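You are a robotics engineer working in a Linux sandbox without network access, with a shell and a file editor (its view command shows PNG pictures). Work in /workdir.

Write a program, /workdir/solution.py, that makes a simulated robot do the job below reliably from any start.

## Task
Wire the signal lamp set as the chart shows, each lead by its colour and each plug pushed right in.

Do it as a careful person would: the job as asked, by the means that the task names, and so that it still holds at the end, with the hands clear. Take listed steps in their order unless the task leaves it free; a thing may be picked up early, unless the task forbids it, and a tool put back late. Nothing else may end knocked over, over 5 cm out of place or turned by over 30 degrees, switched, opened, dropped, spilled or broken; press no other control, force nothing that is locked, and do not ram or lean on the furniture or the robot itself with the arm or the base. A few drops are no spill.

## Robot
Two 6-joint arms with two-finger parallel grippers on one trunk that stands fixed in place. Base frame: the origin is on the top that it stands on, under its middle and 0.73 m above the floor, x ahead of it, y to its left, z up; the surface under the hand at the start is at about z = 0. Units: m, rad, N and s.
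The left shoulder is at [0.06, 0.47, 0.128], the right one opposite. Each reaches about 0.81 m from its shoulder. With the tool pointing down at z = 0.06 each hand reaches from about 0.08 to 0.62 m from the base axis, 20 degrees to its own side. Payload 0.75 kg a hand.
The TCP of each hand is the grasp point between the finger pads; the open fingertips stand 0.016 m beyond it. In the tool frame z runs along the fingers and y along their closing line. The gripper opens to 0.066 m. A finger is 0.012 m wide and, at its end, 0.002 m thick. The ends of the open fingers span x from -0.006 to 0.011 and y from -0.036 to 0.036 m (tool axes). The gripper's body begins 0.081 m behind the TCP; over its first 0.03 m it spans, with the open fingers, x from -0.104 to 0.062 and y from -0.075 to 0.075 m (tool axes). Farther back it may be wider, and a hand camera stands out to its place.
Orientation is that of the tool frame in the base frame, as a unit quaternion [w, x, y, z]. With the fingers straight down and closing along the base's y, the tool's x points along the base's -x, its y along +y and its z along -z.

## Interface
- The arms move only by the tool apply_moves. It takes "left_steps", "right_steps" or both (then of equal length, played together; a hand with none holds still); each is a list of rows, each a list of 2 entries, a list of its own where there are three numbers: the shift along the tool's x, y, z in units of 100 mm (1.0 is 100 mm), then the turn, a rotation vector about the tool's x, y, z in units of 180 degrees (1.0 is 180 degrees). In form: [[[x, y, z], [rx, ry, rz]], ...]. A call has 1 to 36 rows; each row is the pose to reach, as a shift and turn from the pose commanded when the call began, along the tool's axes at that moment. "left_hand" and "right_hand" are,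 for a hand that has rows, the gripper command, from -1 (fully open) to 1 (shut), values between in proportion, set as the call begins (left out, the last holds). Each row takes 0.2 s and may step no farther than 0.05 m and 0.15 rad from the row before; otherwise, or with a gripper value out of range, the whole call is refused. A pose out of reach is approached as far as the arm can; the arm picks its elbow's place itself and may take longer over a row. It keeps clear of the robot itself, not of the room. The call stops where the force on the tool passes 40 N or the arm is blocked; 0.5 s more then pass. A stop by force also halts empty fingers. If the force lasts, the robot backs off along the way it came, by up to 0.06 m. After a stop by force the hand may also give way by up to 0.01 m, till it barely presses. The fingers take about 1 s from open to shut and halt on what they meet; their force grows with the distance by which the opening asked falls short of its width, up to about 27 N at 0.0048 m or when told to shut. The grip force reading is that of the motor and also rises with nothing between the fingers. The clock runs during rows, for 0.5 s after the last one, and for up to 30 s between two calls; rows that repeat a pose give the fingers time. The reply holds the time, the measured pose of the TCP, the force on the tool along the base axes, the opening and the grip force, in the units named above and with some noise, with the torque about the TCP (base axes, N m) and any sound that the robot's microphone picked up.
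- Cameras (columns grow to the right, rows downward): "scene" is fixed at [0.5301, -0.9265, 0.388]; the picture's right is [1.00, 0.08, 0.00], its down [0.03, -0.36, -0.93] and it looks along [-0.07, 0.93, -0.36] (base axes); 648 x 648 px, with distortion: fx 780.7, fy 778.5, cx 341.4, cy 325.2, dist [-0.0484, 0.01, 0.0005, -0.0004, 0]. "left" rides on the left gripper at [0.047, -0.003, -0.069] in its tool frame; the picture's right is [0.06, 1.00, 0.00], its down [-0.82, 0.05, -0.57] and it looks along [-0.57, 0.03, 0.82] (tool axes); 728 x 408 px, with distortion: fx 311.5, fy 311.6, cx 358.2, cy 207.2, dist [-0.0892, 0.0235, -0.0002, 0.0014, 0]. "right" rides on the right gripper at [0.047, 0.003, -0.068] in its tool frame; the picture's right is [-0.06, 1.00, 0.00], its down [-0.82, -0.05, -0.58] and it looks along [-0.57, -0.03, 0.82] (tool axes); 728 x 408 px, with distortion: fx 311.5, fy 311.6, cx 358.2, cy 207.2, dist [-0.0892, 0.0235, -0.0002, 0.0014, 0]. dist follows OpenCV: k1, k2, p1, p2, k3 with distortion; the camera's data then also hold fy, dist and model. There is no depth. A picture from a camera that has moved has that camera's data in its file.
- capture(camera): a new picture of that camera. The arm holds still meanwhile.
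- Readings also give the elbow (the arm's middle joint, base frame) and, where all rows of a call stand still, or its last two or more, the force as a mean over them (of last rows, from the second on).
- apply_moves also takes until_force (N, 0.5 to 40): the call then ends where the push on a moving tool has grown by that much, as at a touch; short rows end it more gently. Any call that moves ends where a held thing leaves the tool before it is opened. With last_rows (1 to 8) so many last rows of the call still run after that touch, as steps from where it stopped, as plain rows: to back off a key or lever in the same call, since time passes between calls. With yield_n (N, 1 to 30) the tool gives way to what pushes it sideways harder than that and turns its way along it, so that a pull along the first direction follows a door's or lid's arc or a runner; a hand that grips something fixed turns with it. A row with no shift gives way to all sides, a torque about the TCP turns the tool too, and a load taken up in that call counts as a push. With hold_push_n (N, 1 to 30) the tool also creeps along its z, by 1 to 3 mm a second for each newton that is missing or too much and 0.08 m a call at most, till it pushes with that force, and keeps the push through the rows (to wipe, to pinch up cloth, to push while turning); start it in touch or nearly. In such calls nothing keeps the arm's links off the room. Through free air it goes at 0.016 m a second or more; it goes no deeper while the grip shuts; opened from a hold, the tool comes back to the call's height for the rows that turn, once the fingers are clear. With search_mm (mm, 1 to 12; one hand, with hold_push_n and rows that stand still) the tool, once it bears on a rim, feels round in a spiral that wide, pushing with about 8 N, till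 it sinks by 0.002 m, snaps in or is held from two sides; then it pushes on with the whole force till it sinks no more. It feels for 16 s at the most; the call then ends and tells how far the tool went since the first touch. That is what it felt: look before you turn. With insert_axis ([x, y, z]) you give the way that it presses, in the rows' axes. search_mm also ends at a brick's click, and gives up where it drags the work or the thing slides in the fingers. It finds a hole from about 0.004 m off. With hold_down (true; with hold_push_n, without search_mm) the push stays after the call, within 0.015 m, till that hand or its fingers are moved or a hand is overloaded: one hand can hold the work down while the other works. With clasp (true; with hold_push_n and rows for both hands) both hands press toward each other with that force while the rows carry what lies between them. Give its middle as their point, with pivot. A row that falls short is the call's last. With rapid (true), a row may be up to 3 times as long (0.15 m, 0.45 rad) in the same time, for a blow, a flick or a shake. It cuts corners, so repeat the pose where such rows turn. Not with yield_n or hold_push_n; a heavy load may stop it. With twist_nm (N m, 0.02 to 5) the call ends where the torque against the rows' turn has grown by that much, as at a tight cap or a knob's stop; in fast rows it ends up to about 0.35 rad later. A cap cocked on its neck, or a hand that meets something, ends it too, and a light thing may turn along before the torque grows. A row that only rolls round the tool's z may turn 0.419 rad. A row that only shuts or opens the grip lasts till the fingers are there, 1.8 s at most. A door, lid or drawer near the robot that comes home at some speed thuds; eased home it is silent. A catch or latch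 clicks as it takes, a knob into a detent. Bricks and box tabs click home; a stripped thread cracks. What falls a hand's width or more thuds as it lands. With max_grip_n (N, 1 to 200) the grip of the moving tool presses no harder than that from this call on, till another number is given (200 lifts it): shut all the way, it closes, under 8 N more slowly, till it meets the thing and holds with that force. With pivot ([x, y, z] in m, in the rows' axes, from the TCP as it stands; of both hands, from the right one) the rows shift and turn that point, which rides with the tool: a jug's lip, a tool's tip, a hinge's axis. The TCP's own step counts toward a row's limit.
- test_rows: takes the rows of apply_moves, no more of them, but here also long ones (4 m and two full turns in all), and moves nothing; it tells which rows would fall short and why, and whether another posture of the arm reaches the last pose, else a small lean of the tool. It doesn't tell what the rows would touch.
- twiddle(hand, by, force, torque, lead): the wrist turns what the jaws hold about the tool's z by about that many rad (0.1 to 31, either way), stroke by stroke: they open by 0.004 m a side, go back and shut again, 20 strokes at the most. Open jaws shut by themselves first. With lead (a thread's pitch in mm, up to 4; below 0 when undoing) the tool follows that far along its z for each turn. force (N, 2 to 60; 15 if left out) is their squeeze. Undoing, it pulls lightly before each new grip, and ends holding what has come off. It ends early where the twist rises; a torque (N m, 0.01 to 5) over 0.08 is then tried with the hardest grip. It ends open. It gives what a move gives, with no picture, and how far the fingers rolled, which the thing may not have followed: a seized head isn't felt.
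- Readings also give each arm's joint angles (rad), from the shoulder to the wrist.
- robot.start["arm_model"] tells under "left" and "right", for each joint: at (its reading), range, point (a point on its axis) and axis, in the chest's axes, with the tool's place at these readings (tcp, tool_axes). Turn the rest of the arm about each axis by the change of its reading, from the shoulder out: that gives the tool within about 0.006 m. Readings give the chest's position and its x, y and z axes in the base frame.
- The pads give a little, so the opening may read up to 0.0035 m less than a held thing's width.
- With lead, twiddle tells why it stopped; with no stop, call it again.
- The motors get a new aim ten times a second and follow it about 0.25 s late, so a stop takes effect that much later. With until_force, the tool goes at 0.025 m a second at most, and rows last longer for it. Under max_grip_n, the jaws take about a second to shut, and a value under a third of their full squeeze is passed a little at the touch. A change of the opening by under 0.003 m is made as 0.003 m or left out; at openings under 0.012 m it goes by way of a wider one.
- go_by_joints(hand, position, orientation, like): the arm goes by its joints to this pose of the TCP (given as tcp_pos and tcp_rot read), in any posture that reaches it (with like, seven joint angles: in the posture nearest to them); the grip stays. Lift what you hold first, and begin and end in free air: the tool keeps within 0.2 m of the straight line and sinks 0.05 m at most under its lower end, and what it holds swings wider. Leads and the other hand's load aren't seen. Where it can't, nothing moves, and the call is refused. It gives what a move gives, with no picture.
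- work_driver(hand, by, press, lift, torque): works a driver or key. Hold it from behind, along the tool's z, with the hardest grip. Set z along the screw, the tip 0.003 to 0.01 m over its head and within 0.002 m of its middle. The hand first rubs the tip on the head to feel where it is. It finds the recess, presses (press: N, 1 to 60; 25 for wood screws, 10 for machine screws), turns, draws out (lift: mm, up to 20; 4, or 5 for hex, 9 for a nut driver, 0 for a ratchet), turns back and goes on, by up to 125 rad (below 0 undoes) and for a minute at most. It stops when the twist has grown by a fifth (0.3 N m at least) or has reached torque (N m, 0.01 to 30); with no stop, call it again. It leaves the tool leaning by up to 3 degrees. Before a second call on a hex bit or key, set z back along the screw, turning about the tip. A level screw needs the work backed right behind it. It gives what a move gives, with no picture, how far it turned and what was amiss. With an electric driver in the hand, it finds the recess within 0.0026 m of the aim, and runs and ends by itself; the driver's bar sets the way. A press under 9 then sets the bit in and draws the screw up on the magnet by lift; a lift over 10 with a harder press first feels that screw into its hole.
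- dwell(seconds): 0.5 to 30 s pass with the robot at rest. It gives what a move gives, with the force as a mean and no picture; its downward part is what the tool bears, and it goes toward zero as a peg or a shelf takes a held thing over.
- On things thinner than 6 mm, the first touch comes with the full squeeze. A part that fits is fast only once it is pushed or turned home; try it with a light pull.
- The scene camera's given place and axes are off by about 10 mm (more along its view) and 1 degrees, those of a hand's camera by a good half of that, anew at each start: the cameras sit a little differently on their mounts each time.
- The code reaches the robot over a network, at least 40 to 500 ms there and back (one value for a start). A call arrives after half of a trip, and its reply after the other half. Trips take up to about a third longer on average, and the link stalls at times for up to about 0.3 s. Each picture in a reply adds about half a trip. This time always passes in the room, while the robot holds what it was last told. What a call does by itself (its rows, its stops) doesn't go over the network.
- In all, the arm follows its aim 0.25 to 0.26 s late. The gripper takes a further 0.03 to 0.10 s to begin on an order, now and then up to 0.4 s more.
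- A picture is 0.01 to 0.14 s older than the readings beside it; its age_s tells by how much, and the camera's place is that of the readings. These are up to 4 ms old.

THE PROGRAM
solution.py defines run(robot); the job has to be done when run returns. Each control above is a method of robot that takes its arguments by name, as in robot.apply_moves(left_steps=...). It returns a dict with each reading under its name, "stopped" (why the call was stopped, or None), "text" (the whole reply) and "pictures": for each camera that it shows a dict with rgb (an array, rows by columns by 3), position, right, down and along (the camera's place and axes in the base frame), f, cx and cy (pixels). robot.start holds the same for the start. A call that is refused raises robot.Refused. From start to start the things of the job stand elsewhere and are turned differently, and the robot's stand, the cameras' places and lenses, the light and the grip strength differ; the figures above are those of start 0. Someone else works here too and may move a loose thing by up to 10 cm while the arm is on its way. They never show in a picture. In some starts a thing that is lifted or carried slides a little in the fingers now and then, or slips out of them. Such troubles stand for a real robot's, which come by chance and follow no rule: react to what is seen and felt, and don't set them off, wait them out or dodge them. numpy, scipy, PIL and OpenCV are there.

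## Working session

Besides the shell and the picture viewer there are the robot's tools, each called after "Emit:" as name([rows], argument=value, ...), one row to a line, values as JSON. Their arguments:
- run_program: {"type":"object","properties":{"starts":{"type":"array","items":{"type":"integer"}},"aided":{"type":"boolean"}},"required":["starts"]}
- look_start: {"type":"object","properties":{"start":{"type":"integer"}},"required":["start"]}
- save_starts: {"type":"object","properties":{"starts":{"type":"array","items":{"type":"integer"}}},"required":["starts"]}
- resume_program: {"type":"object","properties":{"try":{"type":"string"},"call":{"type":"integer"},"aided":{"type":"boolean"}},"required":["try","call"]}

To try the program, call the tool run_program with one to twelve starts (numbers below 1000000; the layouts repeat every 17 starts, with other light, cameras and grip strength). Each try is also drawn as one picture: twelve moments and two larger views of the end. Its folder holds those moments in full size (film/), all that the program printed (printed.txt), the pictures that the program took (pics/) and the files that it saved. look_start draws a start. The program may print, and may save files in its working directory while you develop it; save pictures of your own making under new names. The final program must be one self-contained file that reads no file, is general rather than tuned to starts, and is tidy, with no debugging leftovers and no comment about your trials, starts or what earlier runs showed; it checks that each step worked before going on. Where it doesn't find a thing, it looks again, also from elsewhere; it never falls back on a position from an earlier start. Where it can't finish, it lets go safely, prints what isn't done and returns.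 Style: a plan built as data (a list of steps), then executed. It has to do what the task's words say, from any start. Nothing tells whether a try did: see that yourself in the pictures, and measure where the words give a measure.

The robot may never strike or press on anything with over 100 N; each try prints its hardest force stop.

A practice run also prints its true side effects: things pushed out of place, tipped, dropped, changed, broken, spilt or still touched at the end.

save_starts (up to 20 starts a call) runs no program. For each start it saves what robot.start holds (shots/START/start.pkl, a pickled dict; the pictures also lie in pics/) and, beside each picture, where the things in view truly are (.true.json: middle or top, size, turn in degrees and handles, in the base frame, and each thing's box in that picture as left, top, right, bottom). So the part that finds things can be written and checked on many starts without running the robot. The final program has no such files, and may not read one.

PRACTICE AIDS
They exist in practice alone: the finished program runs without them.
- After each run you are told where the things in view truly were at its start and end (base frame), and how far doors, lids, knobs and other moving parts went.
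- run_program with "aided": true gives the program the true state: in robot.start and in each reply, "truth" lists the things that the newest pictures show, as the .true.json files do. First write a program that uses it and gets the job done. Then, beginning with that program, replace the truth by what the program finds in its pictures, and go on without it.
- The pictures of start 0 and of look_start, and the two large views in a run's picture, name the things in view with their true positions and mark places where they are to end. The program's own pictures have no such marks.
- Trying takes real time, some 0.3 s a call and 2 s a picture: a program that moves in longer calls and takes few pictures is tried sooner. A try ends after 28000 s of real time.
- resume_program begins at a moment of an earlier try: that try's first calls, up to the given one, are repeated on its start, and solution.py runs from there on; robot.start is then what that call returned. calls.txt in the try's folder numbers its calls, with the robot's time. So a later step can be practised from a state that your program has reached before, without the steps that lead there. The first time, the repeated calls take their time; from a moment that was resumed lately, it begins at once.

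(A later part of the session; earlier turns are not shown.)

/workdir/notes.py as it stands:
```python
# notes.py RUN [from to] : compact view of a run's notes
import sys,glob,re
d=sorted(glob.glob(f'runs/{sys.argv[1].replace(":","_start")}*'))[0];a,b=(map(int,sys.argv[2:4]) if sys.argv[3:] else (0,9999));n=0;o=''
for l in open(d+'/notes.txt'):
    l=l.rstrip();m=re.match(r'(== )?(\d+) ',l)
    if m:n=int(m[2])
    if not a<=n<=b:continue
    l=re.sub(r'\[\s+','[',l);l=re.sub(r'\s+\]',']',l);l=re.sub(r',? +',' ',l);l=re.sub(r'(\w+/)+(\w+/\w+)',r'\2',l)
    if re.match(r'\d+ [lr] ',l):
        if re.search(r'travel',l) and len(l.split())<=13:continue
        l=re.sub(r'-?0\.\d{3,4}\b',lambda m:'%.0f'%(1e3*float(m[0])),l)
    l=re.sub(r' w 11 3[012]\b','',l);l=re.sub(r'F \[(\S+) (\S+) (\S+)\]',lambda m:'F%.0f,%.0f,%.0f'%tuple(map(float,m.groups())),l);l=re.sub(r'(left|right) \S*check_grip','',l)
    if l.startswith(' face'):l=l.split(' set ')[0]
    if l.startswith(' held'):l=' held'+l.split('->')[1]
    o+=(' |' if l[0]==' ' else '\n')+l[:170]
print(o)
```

```bash
cd /workdir && cat src/c_plug.py src/d_hand.py
```

```text
# --------------------------------------------------------- seeing the plugs

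COLOURS = ("red", "black", "yellow", "blue")
PIN, BODY_END, PLUG_END = 0.017, 0.045, 0.057       # along the plug, from the pin's tip
BODY_MIDDLE = (PIN + BODY_END) / 2
BODY_RADIUS, CORD_RADIUS = 0.006, 0.002
# The eight-sided body, the sleeve, the pin and the cord's start, as rings: place and radius.
PLUG_PARTS = ([(PIN, 0.0054), (0.018, 0.0065), (BODY_END, 0.0065), (0.048, 0.0043)],
              [(0.048, 0.0035), (PLUG_END, 0.0027)],
              [(0.0, 0.0005), (0.0018, 0.002), (PIN, 0.002)],
              [(PLUG_END, 0.0024), (0.065, 0.003)])


class Plug:
    """A plug's pose: the middle of its body and the way its pin points."""

    def __init__(self, middle, axis, score=0.0):
        self.middle, self.axis, self.score = np.asarray(middle, float), unit(axis), score

    def at(self, from_tip):
        return self.middle + (BODY_MIDDLE - from_tip) * self.axis

    def moved(self, frame):
        return Plug(carry(frame, self.middle), frame[:3, :3] @ self.axis, self.score)

    def from_tip(self, point):
        return BODY_MIDDLE - (point - self.middle) @ self.axis

    def frame(self, across):
        x = unit(np.cross(across, self.axis))
        return pose(self.middle, np.column_stack([x, np.cross(self.axis, x), self.axis]))

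    @property
    def angle(self):
        """Of a plug in tool axes: the degrees from the fingers' line to the pin, toward the camera."""
        return np.degrees(np.arctan2(self.axis[0], self.axis[2]))

    @property
    def depth(self):
        """Of a plug in tool axes: how far its axis lies from the pads' middle, toward the camera."""
        return (self.middle - PAD) @ np.cross([0, 1, 0], self.axis)


def gripped(from_tip, angle, deeper=0.0):
    """A plug in tool axes, held so far from its tip and at that angle to the fingers."""
    axis = turn([0, np.radians(angle), 0]) @ UP
    return Plug(PAD + (from_tip - BODY_MIDDLE) * axis + deeper * np.cross([0, 1, 0], axis), axis)


def holding(plug, across, held):
    """The tool pose that holds a plug in this way, the fingers closing along a given line."""
    return plug.frame(across) @ inverse(held.frame([0, 1, 0]))


def likeness(rgb, colour, ease=1.0):
    """How much each pixel looks like a lead of this colour, from 0 to 1; with more ease, paler ones count."""
    r, g, b = np.moveaxis(rgb, -1, 0)
    if colour == "red":
        return ramp(ease * (r - g - np.abs(g - b)) / (r + g + 20), 0.08, 0.25)
    if colour == "blue":
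        return ramp(ease * (b - r) / (b + r + 20), 0.18, 0.34)
    if colour == "yellow":
        return ramp(ease * (g - b - 0.9 * np.abs(r - g)) / (g + b + 20), 0.2, 0.36)
    return ramp(-rgb.max(axis=-1) / ease, -112, -80)


TINTS = {"red": (0.8, -1.2, 0), "blue": (-1, 0, 1), "yellow": (0, 0.6, -1.2), "black": (-0.4, -0.4, -0.2)}


def plug_probes():
    """Places in and round a plug's picture: from the tip, sideways, and the part each belongs to."""
    parts = [grid(np.linspace(PIN + 0.002, BODY_END - 0.001, 8), [-0.0046, -0.002, 0.002, 0.0046]),
             grid(np.linspace(0.049, 0.061, 4), [0.0]),
             grid(np.linspace(PIN + 0.002, BODY_END, 6), [-0.0085, 0.0085]),
             grid([0.004, 0.009], [-0.004, 0.0, 0.004]),
             grid([0.052, 0.056], [-0.006, 0.006]),
             grid([0.004, 0.007, 0.01, 0.013], [0.0])]
    return np.vstack(parts), np.repeat(np.arange(len(parts)), [len(part) for part in parts])


PLUG_PROBES = plug_probes()


def match_plugs(view, like, middles, axes):
    """For each candidate pose of a plug, how well its colour and its bright pin bear it out (1 at best)."""
    places, part = PLUG_PROBES
    members = np.eye(6)[part]
    shine = ramp(cv2.morphologyEx(blur(view.rgb.min(axis=2), 1.0), cv2.MORPH_TOPHAT, disc(7)), 8, 25)
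    image = np.dstack([like * view.clear, shine * view.clear, view.clear])
    scores = []
    for i in range(0, len(middles), 4000):
        middle, axis = middles[i:i + 4000, None], axes[i:i + 4000, None]
        side = unit(np.cross(middle - view.frame[:3, 3], axis))
        points = middle + (BODY_MIDDLE - places[:, :1]) * axis + places[:, 1:] * side
        alike, bright, weight = np.moveaxis(sample(image, view.project(points)), -1, 0)
        values = np.where(part == 5, bright, alike) + (1 - weight) * np.where(part < 2, 0.4, 0.15)
        scores.append(values @ members / members.sum(axis=0) @ [0.63, 0.2, -0.5, -0.3, -0.25, 0.17])
    return np.concatenate(scores)


def corners_of(rings):
    """The corners of an eight-sided body in a plug's frame."""
    angles = np.radians(np.arange(22.5, 360, 45))
    return np.array([[r * np.cos(a), r * np.sin(a), BODY_MIDDLE - at] for at, r in rings for a in angles])


def silhouette(view, frame):
    """Points on a plug's outline in its own frame, points a little farther round, and which are the pin's."""
    hulls = []
    for corners in map(corners_of, PLUG_PARTS):
        pixels = view.project(carry(frame, corners)).astype(np.float32)
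        order = cv2.convexHull(pixels, returnPoints=False).ravel()
        hulls.append((corners[order], pixels[order]))
    rows = []
    for part, (corners, pixels) in enumerate(hulls[:3]):
        others = [hull[1] for hull in hulls if hull[1] is not pixels]
        for i in range(len(corners)):
            step, seen_step = corners[i] - corners[i - 1], pixels[i] - pixels[i - 1]
            count = int(np.sqrt(np.linalg.norm(seen_step)) + 0.3) * (np.linalg.norm(seen_step) > 2)
            for share in (np.arange(count) + 0.5) / max(count, 1):
                pixel = (pixels[i - 1] + share * seen_step).tolist()
                if all(cv2.pointPolygonTest(other, pixel, True) < -1 for other in others):
                    rows.append((corners[i - 1] + share * step, corners[i], part == 2))
    return map(np.array, zip(*rows))


def fit_plug(view, colour, frame, spread, reaches=(5, 3, 2, 2)):
    """Fits a plug to the picture's edges, from a guess of its frame that is good to the spread."""
    soft = blur(view.rgb, 0.7)
    change = np.zeros(6)
    for some in (reaches[:2], reaches[2:]):
        points, onward, on_pin = silhouette(view, frame @ nudge(change))

        def outline(change):
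            placed = frame @ nudge(change)
            pixels = view.project(carry(placed, points))
            return pixels, sideways(pixels, view.project(carry(placed, onward)))

        def field(probes):
            rgb = sample(soft, probes)
            mirrored = np.linalg.norm(rgb - rgb[:, -1:], axis=2)
            return np.where(on_pin[:, None], 0.6 * mirrored, rgb @ TINTS[colour])

        change, seen, fits = fit_outline(field, view.clear, outline, np.zeros(6), spread, some, 12, change)
    plug = Plug([0, 0, 0], UP, np.sum(seen & fits) / max(np.sum(seen), 12)).moved(frame @ nudge(change))
    plug.dbg = (outline(change), seen, fits, change)
    return plug


def ridges(view, like, height, radii):
    """Level poses, in all headings, along the middle of what is alike and about so thick."""
    thickness = cv2.distanceTransform((like * view.clear > 0.5).astype(np.uint8), cv2.DIST_L2, 5)
    pixels = np.argwhere((thickness > 1.3) & (thickness > 0.85 * ndimage.maximum_filter(thickness, 7)))[:, ::-1]
    places = view.at_height(pixels, height) if len(pixels) else np.zeros((0, 3))
    pixel = carry(inverse(view.frame), places)[:, 2] / view.focal[0]
    radius = thickness[pixels[:, 1], pixels[:, 0]] * pixel * (pixel < 0.0022)
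    places = np.unique(np.round(places[(radius > radii[0]) & (radius < radii[1])] / 0.002), axis=0) * 0.002
    ways = np.array([turn(angle * UP)[0] for angle in np.radians(np.arange(0, 360, 10))])
    return np.repeat(places, len(ways), axis=0), np.tile(ways, (len(places), 1))


def match_cords(view, like, middles, axes):
    """For each candidate pose of a short piece of cord, how well its colour bears it out (1 at best)."""
    probes = grid(span(0.016, 0.004), [-0.006, 0, 0.006])
    points = middles[:, None] + probes[:, :1] * axes[:, None] + probes[:, 1:] * np.cross(UP, axes)[:, None]
    return sample(like * view.clear, view.project(points)) @ np.tile([-1, 1, -1], 9) / 9


def likenesses(view, colour):
    """Pictures of the likeness to a colour at several eases, which allow for shade and glare."""
    return [likeness(blur(view.rgb, 0.7), colour, ease) for ease in ((0.62, 0.8, 1, 1.43) if colour == "black" else (1, 1.7))]


def candidates(view, colour, height, radii, match):
    """Level poses of a thing of a colour, and their scores."""
    found = [([UP], [UP], [0.0])]
    for like in likenesses(view, colour):
        middles, axes = ridges(view, like, height, radii)
        if len(middles):
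            found.append((middles, axes, match(view, like, middles, axes)))
    return map(np.concatenate, zip(*found))


def find_cords(view, colour, height):
    """Short straight pieces of a cord of a colour, as if they lay at a height."""
    middles, axes, scores = candidates(view, colour, height, (0.0008, 0.0036), match_cords)
    found = []
    while scores.max() > 0.7:
        found.append(Plug(middles[scores.argmax()], axes[scores.argmax()], scores.max()))
        scores[np.linalg.norm(middles - found[-1].middle, axis=1) < 0.02] = -1
    return found


def fit_lying(view, colour, middle, axis, score):
    plug = fit_plug(view, colour, Plug(middle, axis).frame(UP), [0.004, 0.002, 0.004, 0.05, 0.15, 0.1])
    plug.score = min(score, plug.score + 0.25)
    return plug


def find_plugs(view, colour, height, least=0.55):
    """The plugs of a colour that lie about level at a height."""
    middles, axes, scores = candidates(view, colour, height, (0.0038, 0.011), match_plugs)
    found = []
    while len(found) < 4 and scores.max() > least:
        middle, axis, score = middles[scores.argmax()], axes[scores.argmax()], scores.max()
        scores[np.linalg.norm(middles - middle, axis=1) < 0.011] = -1
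        scores[(np.linalg.norm(np.cross(middles - middle, axis), axis=1) < 0.008)
               & (np.abs((middles - middle) @ axis) < 0.025)] = -1
        plug = fit_lying(view, colour, middle, axis, score)
        if plug.score > least:
            found.append(plug)
    return found


def find_again(view, colour, plug):
    """A lying plug from closer by, or None if it isn't about where it was seen."""
    changes = grid(span(0.021, 0.0015), span(0.021, 0.0015), span(0.35, 0.0875))
    middles, axes = plug.middle + changes * LEVEL, Rotation.from_rotvec(changes * UP).apply(unit(plug.axis * LEVEL))
    scores = np.max([match_plugs(view, like, middles, axes) for like in likenesses(view, colour)], axis=0)
    plug = fit_lying(view, colour, middles[scores.argmax()], axes[scores.argmax()], scores.max())
    return plug if plug.score > 0.55 else None


def find_held(view, colour, expected):
    """The plug between the fingers, seen in tool axes; it may have slid or turned since it was."""
    def surprise(plug):
        return (4 * abs(plug.from_tip(PAD) - expected.from_tip(PAD)) + 0.003 * abs(plug.angle - expected.angle)
                + 10 * abs(plug.depth - expected.depth))

    first = expected.frame([0, 1, 0])
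    slips = grid(span(0.0045, 0.0015), span(0.016, 0.001), span(0.72, 0.06))
    frames = np.array([nudge([*(first[:3, :3] @ [x, 0, z]), 0, angle, 0], PAD) @ first for x, z, angle in slips])
    points, onward, on_pin = silhouette(view, first)
    pixels, farther = (view.project(each @ frames[:, :3, :3].transpose(0, 2, 1) + frames[:, None, :3, 3])
                       for each in (points, onward))
    image = np.dstack([blur(view.rgb, 1.0), view.clear])
    inner, outer = (sample(image, pixels + away * sideways(pixels, farther)) for away in (-2.5, 2.5))
    steps, shown = (inner - outer)[..., :3], inner[..., 3] * outer[..., 3]
    contrast = np.where(on_pin, 0.6 * np.linalg.norm(steps, axis=2), steps @ TINTS[colour])
    scores = np.mean(shown * ramp(contrast, 5, 40) + 0.5 * (1 - shown), axis=1) - np.abs(slips) @ [5, 2, 0.1]
    guesses = [first]
    for _ in range(6):
        guesses.append(frames[scores.argmax()])
        scores[np.abs(pixels - pixels[scores.argmax()]).max(axis=(1, 2)) < 5] = -9
    fits = [fit_plug(view, colour, guess, [0.003, 0.001, 0.003, 0.02, 0.07, 0.1], (4, 3, 2, 2)) for guess in guesses]
    best = max(fits, key=lambda plug: plug.score - surprise(plug))
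    unmoved = fit_plug(view, colour, first, [1e-4, 2e-4, 1e-4, 0.005, 0.002, 0.1], (3, 2, 2))
    return best if best.score > max(0.5, min(expected.score, unmoved.score + 0.1)) else expected


def stands(view, colour, socket):
    """Whether a plug may stand in a socket: its colour is not plainly missing there."""
    side = unit(np.cross(socket - view.frame[:3, 3], UP))
    probes = grid(span(0.004, 0.001), np.arange(0.006, 0.028, 0.002))
    pixels = view.project(socket + (probes[:, :1] + span(0.004, 0.002)[:, None, None]) * side + probes[:, 1:] * UP)
    unlike = view.clear * (1 - np.max(likenesses(view, colour)[:3], axis=0))
    return sample(unlike, pixels).mean(axis=1).min() < 0.75


def cord_across_pin(view, colour, frame, socket):
    """Whether the cord of a plug in this frame hangs across the front of its pin, where it could be trapped."""
    ring = carry(Plug(socket + BODY_MIDDLE * UP, -UP).frame([0, 1, 0]), corners_of([(-0.001, RING), (0.002, RING)]))
    body, pin, near = (carry(frame, corners_of(rings)) for rings in (*PLUG_PARTS[::2], [(0.004, RING), (PIN, RING)]))
    cord = cv2.morphologyEx(likeness(blur(view.rgb, 0.7), colour).round(), cv2.MORPH_OPEN, disc(2))
    cord *= view.clear * (1 - view.covered(body, 2))
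    beside = cord * view.covered(near, 10) * (1 - view.covered(pin, 3)) * (1 - view.covered(ring, 3))
    sides = np.hsplit(beside, [int(view.project(pin)[:, 0].mean())])
    return np.sum(cord * view.covered(pin)) > 5 and min(side.sum() for side in sides) > 25


def hide_plug(view, plug):
    view.hide(carry(plug.frame([0.6, 0.64, 0.48]), grid([-0.007, 0.007], [-0.007, 0.007], [-0.026, 0.015])))


# ---------------------------------------------------------------- the hands

OPEN = 0.066
FRICTION = np.radians([0.28, 0.7, 0.36, 0.3, 0.4, 0.45])    # how far each joint trails its command
STIFFNESS = np.array([80, 220, 240, 35, 75, 15])            # of each joint, N m per rad


class Hand:
    """One arm. Poses given to it are true ones; it allows for joint offsets and friction."""

    def __init__(self, robot, side):
        self.robot, self.side, self.sign = robot, side, 1 if side == "left" else -1
        self.model = robot.start["arm_model"][side]
        self.linkage = Linkage(self.model, np.array(robot.start["chest position"]))
        self.offsets = np.zeros(6)      # true joint angles less the read ones
        self.lead = np.zeros(6)         # commanded joint angles less the read ones
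        self.held = None                # the plug in the fingers, in tool axes
        self.shut_at = 0.0              # the opening at which the fingers last came to rest
        self.snapped = False            # whether a snap was heard since this hand came to a socket
        self.note(robot.start)
        self.given = self.mount = inverse(self.read) @ camera_pose(self.capture())
        self.mounts = []

    def capture(self):
        return self.robot.capture(camera=self.side)["pictures"][self.side]

    def note(self, reply):
        axes = np.eye(3)
        for axis, angle, at in zip(self.model["axis"], reply[f"{self.side}_joint angles"], self.model["at"]):
            axes = axes @ turn(np.multiply(axis, angle - at))
        axes = Rotation.from_matrix(axes @ np.transpose(self.model["tool_axes"])).as_matrix()
        self.read = pose(reply[f"{self.side}_tcp_pos"], axes)
        self.width = reply[f"{self.side}_grip_width"]
        self.force = np.array(reply[f"{self.side}_ft_force"])
        self.snapped |= "snap" in reply["text"]

    def shifted(self, tool, offsets):
        q = self.linkage.joints(tool)
        return self.linkage.tool(q + offsets) @ inverse(self.linkage.tool(q)) @ tool

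    @property
    def tool(self):
        return self.shifted(self.read, self.offsets)

    @property
    def command(self):
        return self.shifted(self.read, self.lead)

    @property
    def has_body(self):
        """Whether the fingers have shut on something as thick as a plug's body."""
        return 0.009 < self.width < 0.0135

    def slack(self, tool):
        return min(self.linkage.slack(tool), self.linkage.slack(self.shifted(tool, -self.offsets)))

    def look(self, learn_mount=False):
        view = View(self.capture())
        if learn_mount:
            mount, share = fit_mount(view, self.given, self.width)
            if share > 0.75:
                self.mounts.append(mount)
                axes = Rotation.from_matrix([mount[:3, :3] for mount in self.mounts]).mean().as_matrix()
                self.mount = pose(np.mean(self.mounts, axis=0)[:3, 3], axes)
        view.frame = self.tool @ self.mount
        hide_fingers(view, self.mount, self.width)
        return view

    def find_held(self, view, colour):
        """The held plug as a view of this hand's camera shows it."""
        view = copy(view)
        view.frame = self.mount
        return find_held(view, colour, self.held)

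    def play(self, commands, width=None, **options):
        """Sends commanded poses as rows."""
        if width is not None:
            options[f"{self.side}_hand"] = float(1 - 2 * width / OPEN)
        poses = [self.command]
        for command in commands:
            before = poses[-1]
            step = inverse(before) @ command
            change = np.r_[step[:3, 3], turn_of(step)]
            count = int(max(np.linalg.norm(change[:3]) / 0.045, np.linalg.norm(change[3:]) / 0.14)) + 1
            poses += [before @ nudge(change * (k + 1) / count) for k in range(count)]
        for i in range(0, len(poses) - 1, 36):
            steps = [inverse(poses[i]) @ command for command in poses[i + 1:i + 37]]
            rows = [[(step[:3, 3] * 10).tolist(), (turn_of(step) / np.pi).tolist()] for step in steps]
            reply = self.robot.apply_moves(**{f"{self.side}_steps": rows}, **options)
            self.note(reply)
            self.lead = self.linkage.joints(poses[i] @ steps[-1]) - self.linkage.joints(self.read)
            stopped = reply["stopped"] or ("out of reach" in reply["text"] and "out of reach")
            if stopped:
                self.lead = np.zeros(6)
            if self.held and self.width < self.shut_at - 0.0025:
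                self.held = None
                raise Trouble("the plug slipped from the fingers")
            if stopped:
                raise Trouble(f"the {self.side} hand was stopped: {stopped}")

    def follow(self, way, touching=False, **options):
        """Goes through poses as they are read, each joint's command leading it by its friction."""
        now, lead, commands = self.linkage.joints(self.read), self.lead, []
        for tool in way + way[-1:] * 2:
            q = self.linkage.joints(tool)
            lead = np.clip(lead + 8 * (q - now), -FRICTION, FRICTION)
            commands.append(self.shifted(tool, lead))
            now = q
        self.play(commands, **options)
        if not touching:
            self.lead = lead

    def line(self, first, last, step):
        """Poses along a way: straight where it is short, else as the joints turn evenly."""
        whole, turning = inverse(first) @ last, np.abs(self.linkage.joints(last) - self.linkage.joints(first))
        change = np.r_[whole[:3, 3], turn_of(whole)]
        count = int(max(np.linalg.norm(change[:3]) / step, np.linalg.norm(change[3:]) / 0.09,
                        turning.max() / 0.1)) + 1
        return [first @ nudge(change * k / count) if turning.max() < 0.6
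                else self.linkage.between(first, last, k / count) for k in range(1, count)] + [last]

    def move(self, *tools, step=0.025, **options):
        stops = [self.read] + [self.shifted(tool, -self.offsets) for tool in tools]
        self.follow([tool for leg in zip(stops, stops[1:]) for tool in self.line(*leg, step)], **options)

    def raised(self, tool, height):
        """The pose with the fingertips at least that high, drawn in as the reach asks."""
        rise = height - carry(tool, PAD)[2]
        return self.linkage.drawn_in(pose(rise * UP) @ tool) if rise > 0 else tool

    def leaned(self, tool):
        """The pose, leaned about the fingertips toward the shoulder as far as the reach asks."""
        tip = carry(tool, PAD)
        hinge = unit(np.cross(tip - self.linkage.shoulder, UP))
        leans = [nudge([0, 0, 0, *hinge * angle], tip) @ tool for angle in np.radians(np.arange(0, 61, 5))]
        return cheapest((np.linalg.norm(carry(lean, PAD) - tip) + 0.001 * number + 0.1 * max(3 - self.slack(lean), 0), lean)
                        for number, lean in enumerate(map(self.linkage.drawn_in, leans)))

    def travel(self, tool, height=0.16, **options):
        """Goes up, across and down."""
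        self.move(self.raised(self.tool, height), self.raised(tool, height), tool, **options)

    def trace(self, point, places, **options):
        """Takes a point of the tool through places close by, the wrist's joints staying as they are."""
        levers = self.linkage.levers(self.linkage.joints(self.read), point)[:3]
        changes = (places - carry(self.tool, point)) @ np.linalg.inv(levers)
        self.follow([self.shifted(self.read, np.r_[change, 0, 0, 0]) for change in changes], **options)

    def shift(self, point, place):
        """Eases a point of the tool to a place close by."""
        self.trace(point, place + np.linspace(0.8, 0, 5)[:, None] ** 2 * (carry(self.tool, point) - place))

    def settle(self, point, place, within, tries=3):
        """Shifts again while the point is off its place; its height counts half."""
        for _ in range(tries):
            if np.linalg.norm((place - carry(self.tool, point)) * [1, 1, 0.5]) > within:
                self.shift(point, place)

    def grip(self, width, force=200):
        self.play([self.command], width, max_grip_n=force)
        self.shut_at = self.width

    def let_go(self, width):
        self.held = None
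        self.grip(width)

    def let_up(self):
        """Stops bearing on what the fingers touch."""
        self.play([self.read] * 2)

    def shove(self, point, place, push):
        """Pushes down with a force, or pulls, while steering a point of the tool to stay over a place."""
        levers = self.linkage.levers(self.linkage.joints(self.read), point)
        way = (place - carry(self.tool, point)) * LEVEL - 0.001 * np.sign(push) * UP
        change = np.r_[way @ np.linalg.inv(levers[:3]), 0, 0, 0]
        lead = np.clip(4 * change, -FRICTION, FRICTION) - push * levers @ UP / STIFFNESS
        self.play([self.shifted(self.read, change + lead)] * 3)

    def bear_down(self, force, commands, **options):
        self.play(commands, hold_push_n=force, insert_axis=(-self.command[2, :3]).tolist(), **options)
        self.lead = self.linkage.levers(self.linkage.joints(self.read)) @ -self.force / STIFFNESS
```

```bash
cd /workdir && cat src/e_bench.py src/x_main.py build.py
```

```text
# ------------------------------------------------------- what is known so far

def gripper_hull(width):
    """Points on the gripper's outside (tool axes), the fingertips first."""
    half = width / 2
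    corners = np.array([[-0.0016, half + 0.001, 0.016], [0.0084, half + 0.001, 0.016],
                        [-0.006, half + 0.007, 0.004], [0.011, half + 0.007, 0.004],
                        [-0.011, half + 0.014, -0.01], [0.014, half + 0.014, -0.01],
                        [-0.018, half + 0.024, -0.03], [0.018, half + 0.024, -0.03],
                        [-0.022, half + 0.036, -0.055], [0.022, half + 0.036, -0.055],
                        *grid([-0.035, 0.0, 0.035], [0.0, 0.025, 0.05, 0.075], [-0.081, -0.11]),
                        *grid([0.04, 0.062], [0.0, 0.02], [-0.066, -0.095]),
                        *grid([-0.07, -0.104], [0.0, 0.022], [-0.094, -0.12]),
                        *grid([-0.035, 0.035], [0.035], [-0.15, -0.2, -0.23])])
    return np.stack([corners, corners * [1, -1, 1]], axis=1).reshape(-1, 3)


# Lamp, battery, buzzer and key, and the set's base: middle (x, y), half size (x, y) and top.
BLOCKS = np.array([[-0.035, -0.147, 0.025, 0.025, 0.089], [-0.035, -0.049, 0.025, 0.04, 0.078],
                   [-0.035, 0.049, 0.027, 0.027, 0.07], [-0.035, 0.147, 0.035, 0.045, 0.078],
                   [0.0, 0.0, *SET_HALF, SET_Z]])


class Bench:
    """Where the set and the chart stand and how the arms' readings are off, kept up by each look."""

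    def __init__(self, hands):
        self.hands = hands
        self.state = np.zeros(15)       # the set's x, y and turn; each arm's joint offsets
        self.doubt = np.diag(np.r_[0.3, 0.3, 0.5, np.tile(np.radians([0.6, 0.6, 0.8, 2, 2, 2]), 2)] ** 2)
        self.set = self.chart = None
        self.shifted = False            # whether the set has moved since it was last seen as a whole
        self.filled = {}                # socket: colour

    def socket(self, index):
        return carry(self.set, SOCKETS[index])

    def seated(self, index, gap=-PIN):
        """A plug upright over a socket, its tip a gap above it."""
        return Plug(self.socket(index) + (BODY_MIDDLE + gap) * UP, -UP)

    def loosen(self, by):
        """Allows for the set having slid by about so much."""
        self.doubt[:3, :3] += np.diag(np.array([by, by, 5 * by]) ** 2)

    def learn(self, hand, view, sighting):
        """A Kalman update from the set as one hand's camera saw it."""
        own = 3 + 6 * self.hands.index(hand) + np.arange(6)
        seen = hand.mount @ inverse(view.frame) @ sighting.frame
        pivot = carry(inverse(sighting.frame), sighting.pivot)

        def error(state):
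            off = inverse(nudge([*state[:2], 0, 0, 0, state[2]])) @ hand.shifted(hand.read, state[own]) @ seen
            return np.r_[carry(off, pivot) - pivot, turn_of(off)]

        if self.set is None:
            self.state[:3] = *sighting.frame[:2, 3], np.radians(heading_of(sighting.frame[:3, 0]))
        now = error(self.state)
        slopes = np.column_stack([error(self.state + step) - now for step in np.eye(15) * 1e-5]) / 1e-5
        self.doubt[own, own] += np.radians([0.04, 0.06, 0.08, 0.1, 0.15, 0.1]) ** 2
        away = np.linalg.norm(sighting.pivot - view.frame[:3, 3])
        noise = np.diag(np.repeat([0.003 * away, 0.008 + 0.3 / sighting.hits], 3) ** 2)
        if now @ np.linalg.solve(slopes @ self.doubt @ slopes.T + noise, now) > 40:
            self.loosen(np.linalg.norm(now[:2]) + abs(now[5]) / 5)
        gain = self.doubt @ slopes.T @ np.linalg.inv(slopes @ self.doubt @ slopes.T + noise)
        self.state -= gain @ now
        self.doubt -= gain @ slopes @ self.doubt
        self.set = nudge([*self.state[:2], 0, 0, 0, self.state[2]])
        for arm, offsets in zip(self.hands, self.state[3:].reshape(2, 6)):
            arm.offsets = offsets.copy()
        view.frame = hand.tool @ hand.mount

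    def observe(self, hand, view, widely=False):
        """Looks for the set in a hand's view and learns from it. Tells whether it was there."""
        bare = copy(view)
        for index in self.filled:
            hide_plug(bare, self.seated(index))
        if hand.held:
            hide_plug(bare, hand.held.moved(hand.tool))
        if widely:
            frames = slid(pose([0.43, 0, 0]), span(0.16, 0.01), span(0.25, 0.0125), span(0.49, 0.07))
            sighting = find_face(bare, SET_FACE, frames, tries=6)
            if sighting and sighting.hits < max(100, 3 * sighting.misses):
                sighting = None
        else:
            sighting = best_sighting([fit_face(bare, SET_FACE, self.set, 0.004)])
            if not sighting or sighting.hits < 4 * sighting.misses:
                frames = slid(self.set, span(0.005, 0.005), span(0.005, 0.005), [0])
                around = slid(self.set, span(0.024, 0.006), span(0.024, 0.006), span(0.07, 0.035))
                sighting = best_sighting([fit_face(bare, SET_FACE, frame, 0.006) for frame in frames]
                                         + [sighting, find_face(bare, SET_FACE, around)])
        if sighting:
            before = self.set
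            self.learn(hand, view, sighting)
            self.shifted = not widely and (self.shifted or np.abs(carry(self.set - before, SOCKETS)).max() > 0.006)
        return sighting is not None

    def clearance(self, hand, tool, width, socket=None):
        """The least gap from a hand in this pose to the set, its plugs, the board and the chart."""
        hull = carry(tool, gripper_hull(width))
        points = carry(inverse(self.set), hull)
        plugs = [[*SOCKETS[index, :2], 0.006, 0.006, SET_Z + 0.045] for index in self.filled if index != socket]
        blocks = np.array([*BLOCKS, *plugs])
        beyond = np.dstack([np.abs(points[:, None, :2] - blocks[:, :2]) - blocks[:, 2:4],
                            points[:, None, 2] - blocks[:, 4]])
        gaps = [np.min(np.linalg.norm(np.maximum(beyond, 0), axis=2) + np.minimum(beyond.max(axis=2), 0)),
                points[12:, 2].min() - BOARD_Z]
        if self.chart is not None:
            elbow, wrist, _ = hand.linkage.links(hand.linkage.joints(tool))
            arm = np.vstack([np.linspace(hand.linkage.shoulder, elbow, 10), np.linspace(elbow, wrist, 10)])
            for part, thickness in ((hull, 0.01), (arm, 0.035)):
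                on_sheet = carry(inverse(self.chart @ SHEET), part) + [SHEET_HALF[0], 0, 0]
                beyond = np.maximum(np.abs(on_sheet) - [*SHEET_HALF, 0], 0)
                gaps.append(np.linalg.norm(beyond, axis=1).min() - thickness)
        return min(gaps)

    def strain(self, hand, tool, width, socket=None):
        """A cost for a pose that is near the arm's limits or near things; infinite if it can't be."""
        slack = hand.slack(tool)
        gap = self.clearance(hand, tool, width, socket) if slack > 0 else 0
        if gap <= 0:
            return np.inf
        elbow = np.degrees(hand.linkage.joints(tool)[2])
        return np.maximum([10 - slack, 16 - 1000 * gap, 40 - elbow], 0) ** 2 @ [0.15, 0.15, 0.07]
_ex=execute
def execute(job,step):
    if RESTORE and job.wiring and step in SURVEY:return True
    return _ex(job,step)
# usage: build.py [final] | [RUN CALL] ; dev build adds logging (notes.txt, log.pkl, states.pkl), RUN CALL restores the state for resume
import sys,glob,pickle,os
s=''.join(open(f).read() for f in sorted(glob.glob('src/[a-w]_*.py')))
if sys.argv[1:]!=['final']:
    s+=open('src/x_log.py').read()
    if os.path.exists('src/x_main.py'): s+=open('src/x_main.py').read()
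    if sys.argv[1:]:
        d=sorted(glob.glob(f'runs/{sys.argv[1].replace(":","_start")}*'))[0];n=int(sys.argv[2])
        s+='RESTORE=%s\nAT=%d\n'%(pickle.load(open(d+'/states.pkl','rb'))[n],n)
compile(s,'s','exec');open('solution.py','w').write(s)
```

```bash
cd /workdir && sed -n 255,350p src/f_job.py; cat runs/028_start110/printed.txt | tail; sed -n 395,420p runs/028_start110/calls.txt | cut -c1-220
```

```text
    def choose_plug(self, colour, socket):
        """The hand, plug and hold for a socket. A plug that is hidden or lies badly is drawn out first."""
        for most in (50, 70, 100, 200):
            self.seek(colour)
            options = []
            for hand in self.hands:
                from_tip, wish, extra = (REAR, 55, 0) if self.suits(hand, socket) else (FRONT, 80, 25)
                for plug in self.lying[colour]:
                    cost, tool = self.picking(hand, plug, from_tip, wish)
                    if cost < most:
                        nearness = 300 * np.linalg.norm(plug.middle - self.bench.socket(socket))
                        options.append((cost + extra + nearness, (hand, plug, from_tip, tool)))
            if options:
                return cheapest(options)
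            self.fetch(colour, socket)
        raise Trouble(f"no hand can take the {colour} plug")

    def pick(self, colour, socket):
        if self.carried != colour:
            self.put_down()
        if self.holder() or socket in self.bench.filled:
            return
        self.carried = colour
        hand, plug, from_tip, tool = self.choose_plug(colour, socket)
        self.park(self.other(hand))
        hand.travel(hand.linkage.drawn_in(pose(0.02 * UP) @ tool @ pose([0, 0, -0.04])), width=ASIDE)
        seen = find_again(hand.look(), colour, plug)
        if seen is None:
            self.mistaken.append(plug.middle)
            raise Trouble(f"the {colour} plug is not where it was seen")
        self.lying[colour].remove(plug)
        tool, plug = pose(seen.at(from_tip) - plug.at(from_tip)) @ tool, seen
        self.straddle(hand, tool, plug.middle[2] - BODY_RADIUS)
        hand.grip(0)
        if not hand.has_body:
            hand.grip(ASIDE)
            raise Trouble(f"the fingers missed the {colour} plug")
        hand.held = gripped(from_tip, plug.moved(inverse(hand.tool)).angle)
        hand.move(hand.raised(hand.tool, plug.middle[2] + 0.07))
        self.check_grip(hand, colour)

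    def free_spot(self, hand, colour, poses):
        """The best place and heading on the board for a hand to work at; poses gives what it needs."""
        options = []
        here = carry(hand.tool, PAD)
        for x, y in grid(np.arange(0.11, 0.24, 0.03), np.arange(0.08, 0.41, 0.04) * hand.sign):
            spot = carry(self.bench.set, [x, y, BOARD_Z])
            crowd = min((np.linalg.norm(plug.middle - spot) for plugs in self.lying.values() for plug in plugs), default=1)
            cost = 30 * np.linalg.norm(spot - here) + 1000 * max(0.055 - crowd, 0) + self.tether(colour, spot + 0.1 * UP)
            options += [(cost + 0.05 * abs(heading - 60), (spot, -heading * hand.sign)) for heading in range(-75, 106, 15)]
        choice = thriftiest(options, lambda choice: sum(self.bench.strain(hand, tool, 0.02) for tool in poses(*choice)))[1]
        if choice is None:
            raise Trouble("there is no free place on the board")
        return poses(*choice)

    def swing(self, hand, colour):
        """Stands the plug on its pin and swings the hand round it, holding it lightly, till it is upright."""
        def poses(spot, heading):
            axis = aim(heading, np.clip(64 - hand.held.angle, -6, 4))[:, 2]
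            return [holding(Plug(spot - BODY_MIDDLE * axis, axis), across(heading), held)
                    for held in (hand.held, gripped(hand.held.from_tip(PAD), UPRIGHT))]

        tool = self.free_spot(hand, colour, poses)[0]
        hand.travel(pose(0.025 * UP) @ tool, height=0.12)
        hand.move(pose(0.002 * UP) @ tool, step=0.008)
        hand.bear_down(4, [hand.command] * 8, width=0, max_grip_n=10)
        way, third = np.sign(hand.held.angle - UPRIGHT), abs(hand.held.angle - UPRIGHT) / 3 + 2
        for last in (False, False, True):
            if last:
                hand.held = hand.find_held(hand.look(), colour)
                third = np.clip(way * (hand.held.angle - UPRIGHT), 0, third + 2)
            first = hand.command
            hand.bear_down(5, [nudge([0, 0, 0, *first[:3, 1] * angle], carry(first, PAD)) @ first
                               for angle in np.linspace(0, np.radians(way * third), 7)[1:]])
            hand.held = gripped(hand.held.from_tip(PAD) - 0.0007, hand.held.angle - way * third, hand.held.depth)
        hand.grip(0)
        hand.move(hand.raised(hand.tool, 0.09))
        self.check_grip(hand, colour)

    def lay_down(self, hand, colour):
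        def poses(spot, heading):
            lying = Plug(spot + (BODY_RADIUS + 0.004) * UP, aim(heading, 90)[:, 2])
            return [holding(lying, -across(heading), gripped(BODY_MIDDLE, np.clip(hand.held.angle, 55, 110)))]

        tool = self.free_spot(hand, colour, poses)[0]
        lowest = min(carry(tool, hand.held.at(place))[2] for place in (0, PLUG_END))
        tool[2, 3] += max(BOARD_Z + 0.006 - lowest, 0)
        hand.travel(pose(0.025 * UP) @ tool)
        hand.move(tool, step=0.006, touching=True)
        self.lying[colour].append(hand.held.moved(hand.tool))
        hand.let_go(ASIDE)
        hand.move(hand.raised(hand.tool, 0.1))

    def bring(self, hand, colour, tool):
        """Carries a plug along the front of the board, which keeps its cord ahead of the sockets."""
        first, last = (carry(inverse(self.bench.set) @ each, PAD)[1] for each in (hand.tool, tool))
417 Trying to put a blue plug into BUZZER OUT: the set is not where it was
All plugs are in and have snapped home.
home {0, 1, 2, 3, 4, 5, 6, 7} filled 8 pics 112
395 750.4 s apply_moves
396 752.4 s apply_moves
397 754.0 s apply_moves
398 755.2 s apply_moves
399 756.2 s apply_moves
400 757.9 s apply_moves
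401 757.9 s capture
402 764.9 s apply_moves
403 765.0 s capture
404 772.0 s apply_moves
405 772.1 s capture
406 773.9 s apply_moves
407 775.9 s apply_moves
408 777.9 s apply_moves
409 779.3 s apply_moves
410 781.4 s apply_moves
411 783.6 s apply_moves
412 789.6 s apply_moves
413 789.7 s capture
414 790.4 s capture
415 796.6 s apply_moves
416 799.3 s apply_moves
417 799.4 s capture
418 801.3 s apply_moves
419 802.5 s apply_moves
420 805.5 s apply_moves
```

View /workdir/runs/028_start110/film.png

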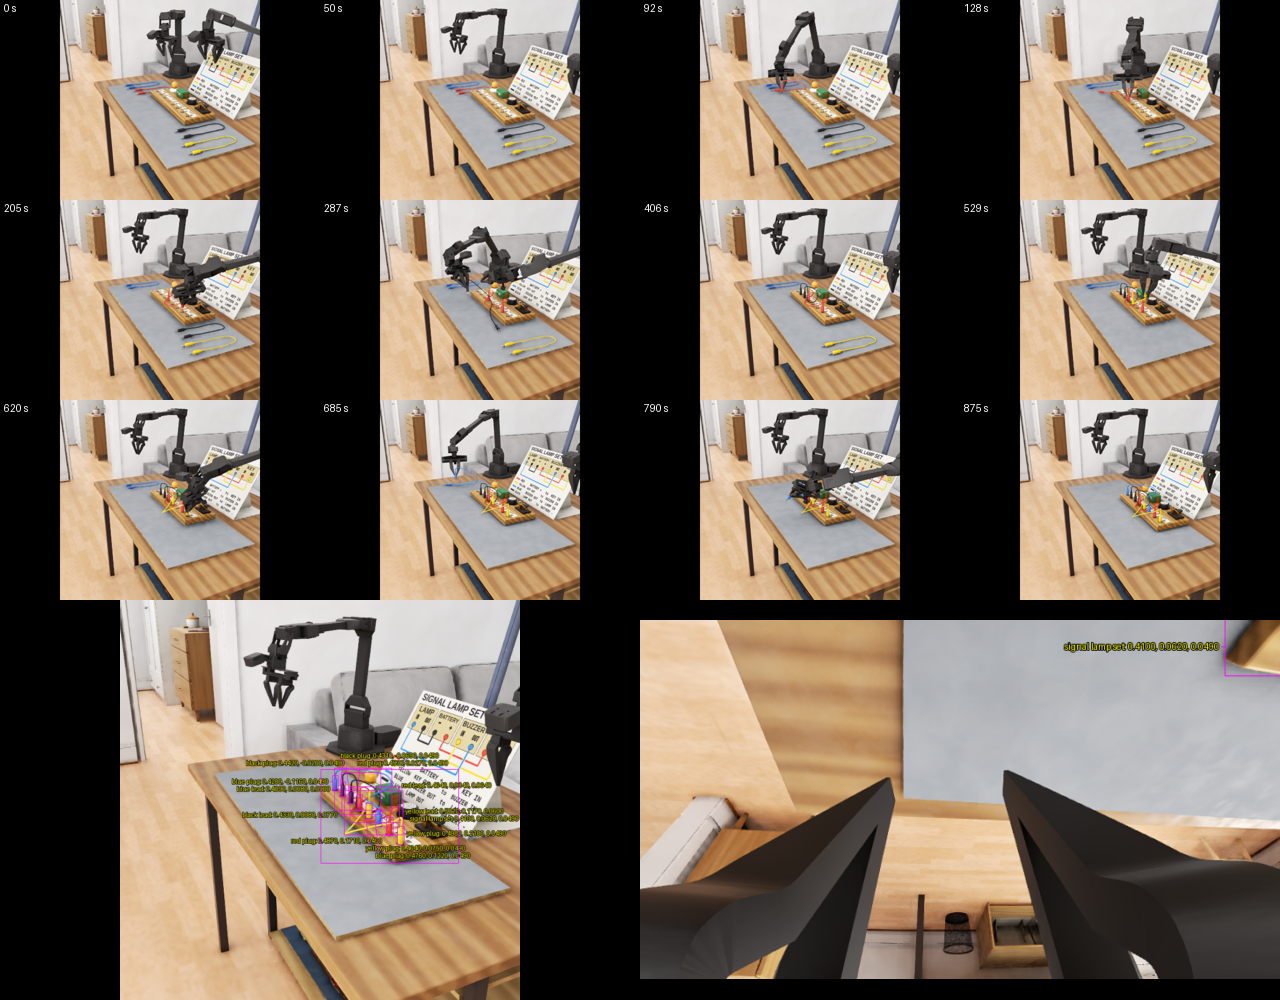

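```bash
cd /workdir && cat pics.py && python pics.py 028:110 94 100 101 102 104 106 107 x0.6 && python notes.py 028:110 429 470
```

```text
from dev import *
d=sorted(glob.glob(f'runs/{sys.argv[1].replace(":","_start")}*'))[0];L=load(d);ims=[];I=[int(i) for i in sys.argv[2:] if i[0]!='x'];sc=[float(i[1:]) for i in sys.argv[2:] if i[0]=='x']
for i in I:
    e=L[i];im=e['pic']['rgb'].copy()
    if e['cam']=='scene': im=cv2.resize(im,(408,408),interpolation=cv2.INTER_AREA)
    cv2.putText(im,'%d %s'%(i,e['tag']),(5,400),0,.7,(0,255,0),2);ims.append(im)
sheet(ims,cols=2 if len(I)<5 else 3,scale=sc[0] if sc else .6)

429 PIC 106 left recover/overlook | face 141/44 [-11.5 71.2 -0.4]
== 429 pick blue 5
== 429 make_upright blue 5
== 429 plug_in blue 5
430 PIC 107 scene plug_in/scene
431 l plug_in/bring 14 [552 96 106] F-1,1,1 w 11 33
432 l plug_in/hover 11 [470 121 108] F6,-4,-0 w 11 34
433 PIC 108 left plug_in/hover | held 39.1@33 d2.8 s0.93 | face 30/7 [1.2 1.3 0.2]
434 l plug_in/hover 4 [468 117 96] F1,-0,2 w 11 33
435 PIC 109 left plug_in/hover | held 39.3@33 d2.6 s0.98 | face 29/8 [0.1 -0.2 0.1] | corded False tilt 1
436 l enter/shift 7 [467 114 90] F-4,4,0 | off [-2.4 -0.5 -1.5]
437 l settle/shift 7 [471 113 88] F-4,4,-0 w 11 33 | off [1.5 0.7 0.5]
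438 l settle/shift 7 [471 112 89] F1,0,1 w 11 33 | off [2.1 -0.6 1.]
439 l enter/shove 3 [469 114 86] F6,-6,0 w 11 33 | 2N [-1.2 1.4 -0.1]
440 l enter/shove 3 [469 114 86] F-2,3,3 w 11 33 | 2N [-1.2 1.5 -0.1]
441 l enter/shove 3 [469 113 83] F1,1,3 w 11 33 | 4N [-0.8 0.6 -2.7]
442 l enter/shove 3 [470 113 81] F-0,2,6 | 6N [-0.6 0.6 -5.1]
443 PIC 110 left plug_in/enter | held 39.3@33 d2.6 s0.98 | face 31/12 [0.4 -0.1 -0.4] | entered True
444 l press_in/shove 3 [470 113 80] F4,-4,6 w 11 33 | 7N [0.4 -0.2 34.2]
445 l press_in/shove 3 [470 113 80] F5,-3,8 w 11 33 | 9N [0.4 -0.1 34.2]
446 l press_in/shove 3 [469 113 76] F5,-4,8 w 11 33 | 11N [-0.3 0.4 30.]
447 l press_in/shove 3 [469 113 74] F-1,1,13 w 11 33 | 13N [-0.1 0.4 27.5]
448 l press_in/let_up 2 [470 114 74] F0,-3,2 w 11 33
449 l let_go/grip 1 [469 114 74] F2,-1,-0 w 20 0
== 449 push_home blue 5
450 l settle/shift 7 [466 116 89] F4,-4,-1 w 20 0 | off [-1.3 1.2 -0.6]
451 l push_home/grip 1 [466 116 89] F2,-2,-1 w 5 33
452 l press_in/shove 3 [466 116 89] F-4,2,15 w 5 33 | 13N [0.4 0.3 42.4]
453 l press_in/shove 3 [466 116 85] F0,0,17 w 5 34 heard: snap | 17N [-0.7 0.6 38.7]
454 l press_in/let_up 2 [466 116 85] F-1,1,1 w 5 33
455 l let_go/grip 1 [465 117 85] F-1,2,-1 w 20 0
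456 l push_home/leave 5 [442 137 138] F5,-4,0 w 20 0
457 l park/travel 17 [420 422 221] F-0,0,-2 w 20 0
== 457 inspect
458 l board_views/travel 17 [418 94 226] F-5,7,-4 w 66 0
459 PIC 111 left inspect/board_views | face 68/9 [1.2 -1.7 -1.9]
460 l park/travel 18 [425 422 220] F6,-1,2 w 66 0
```

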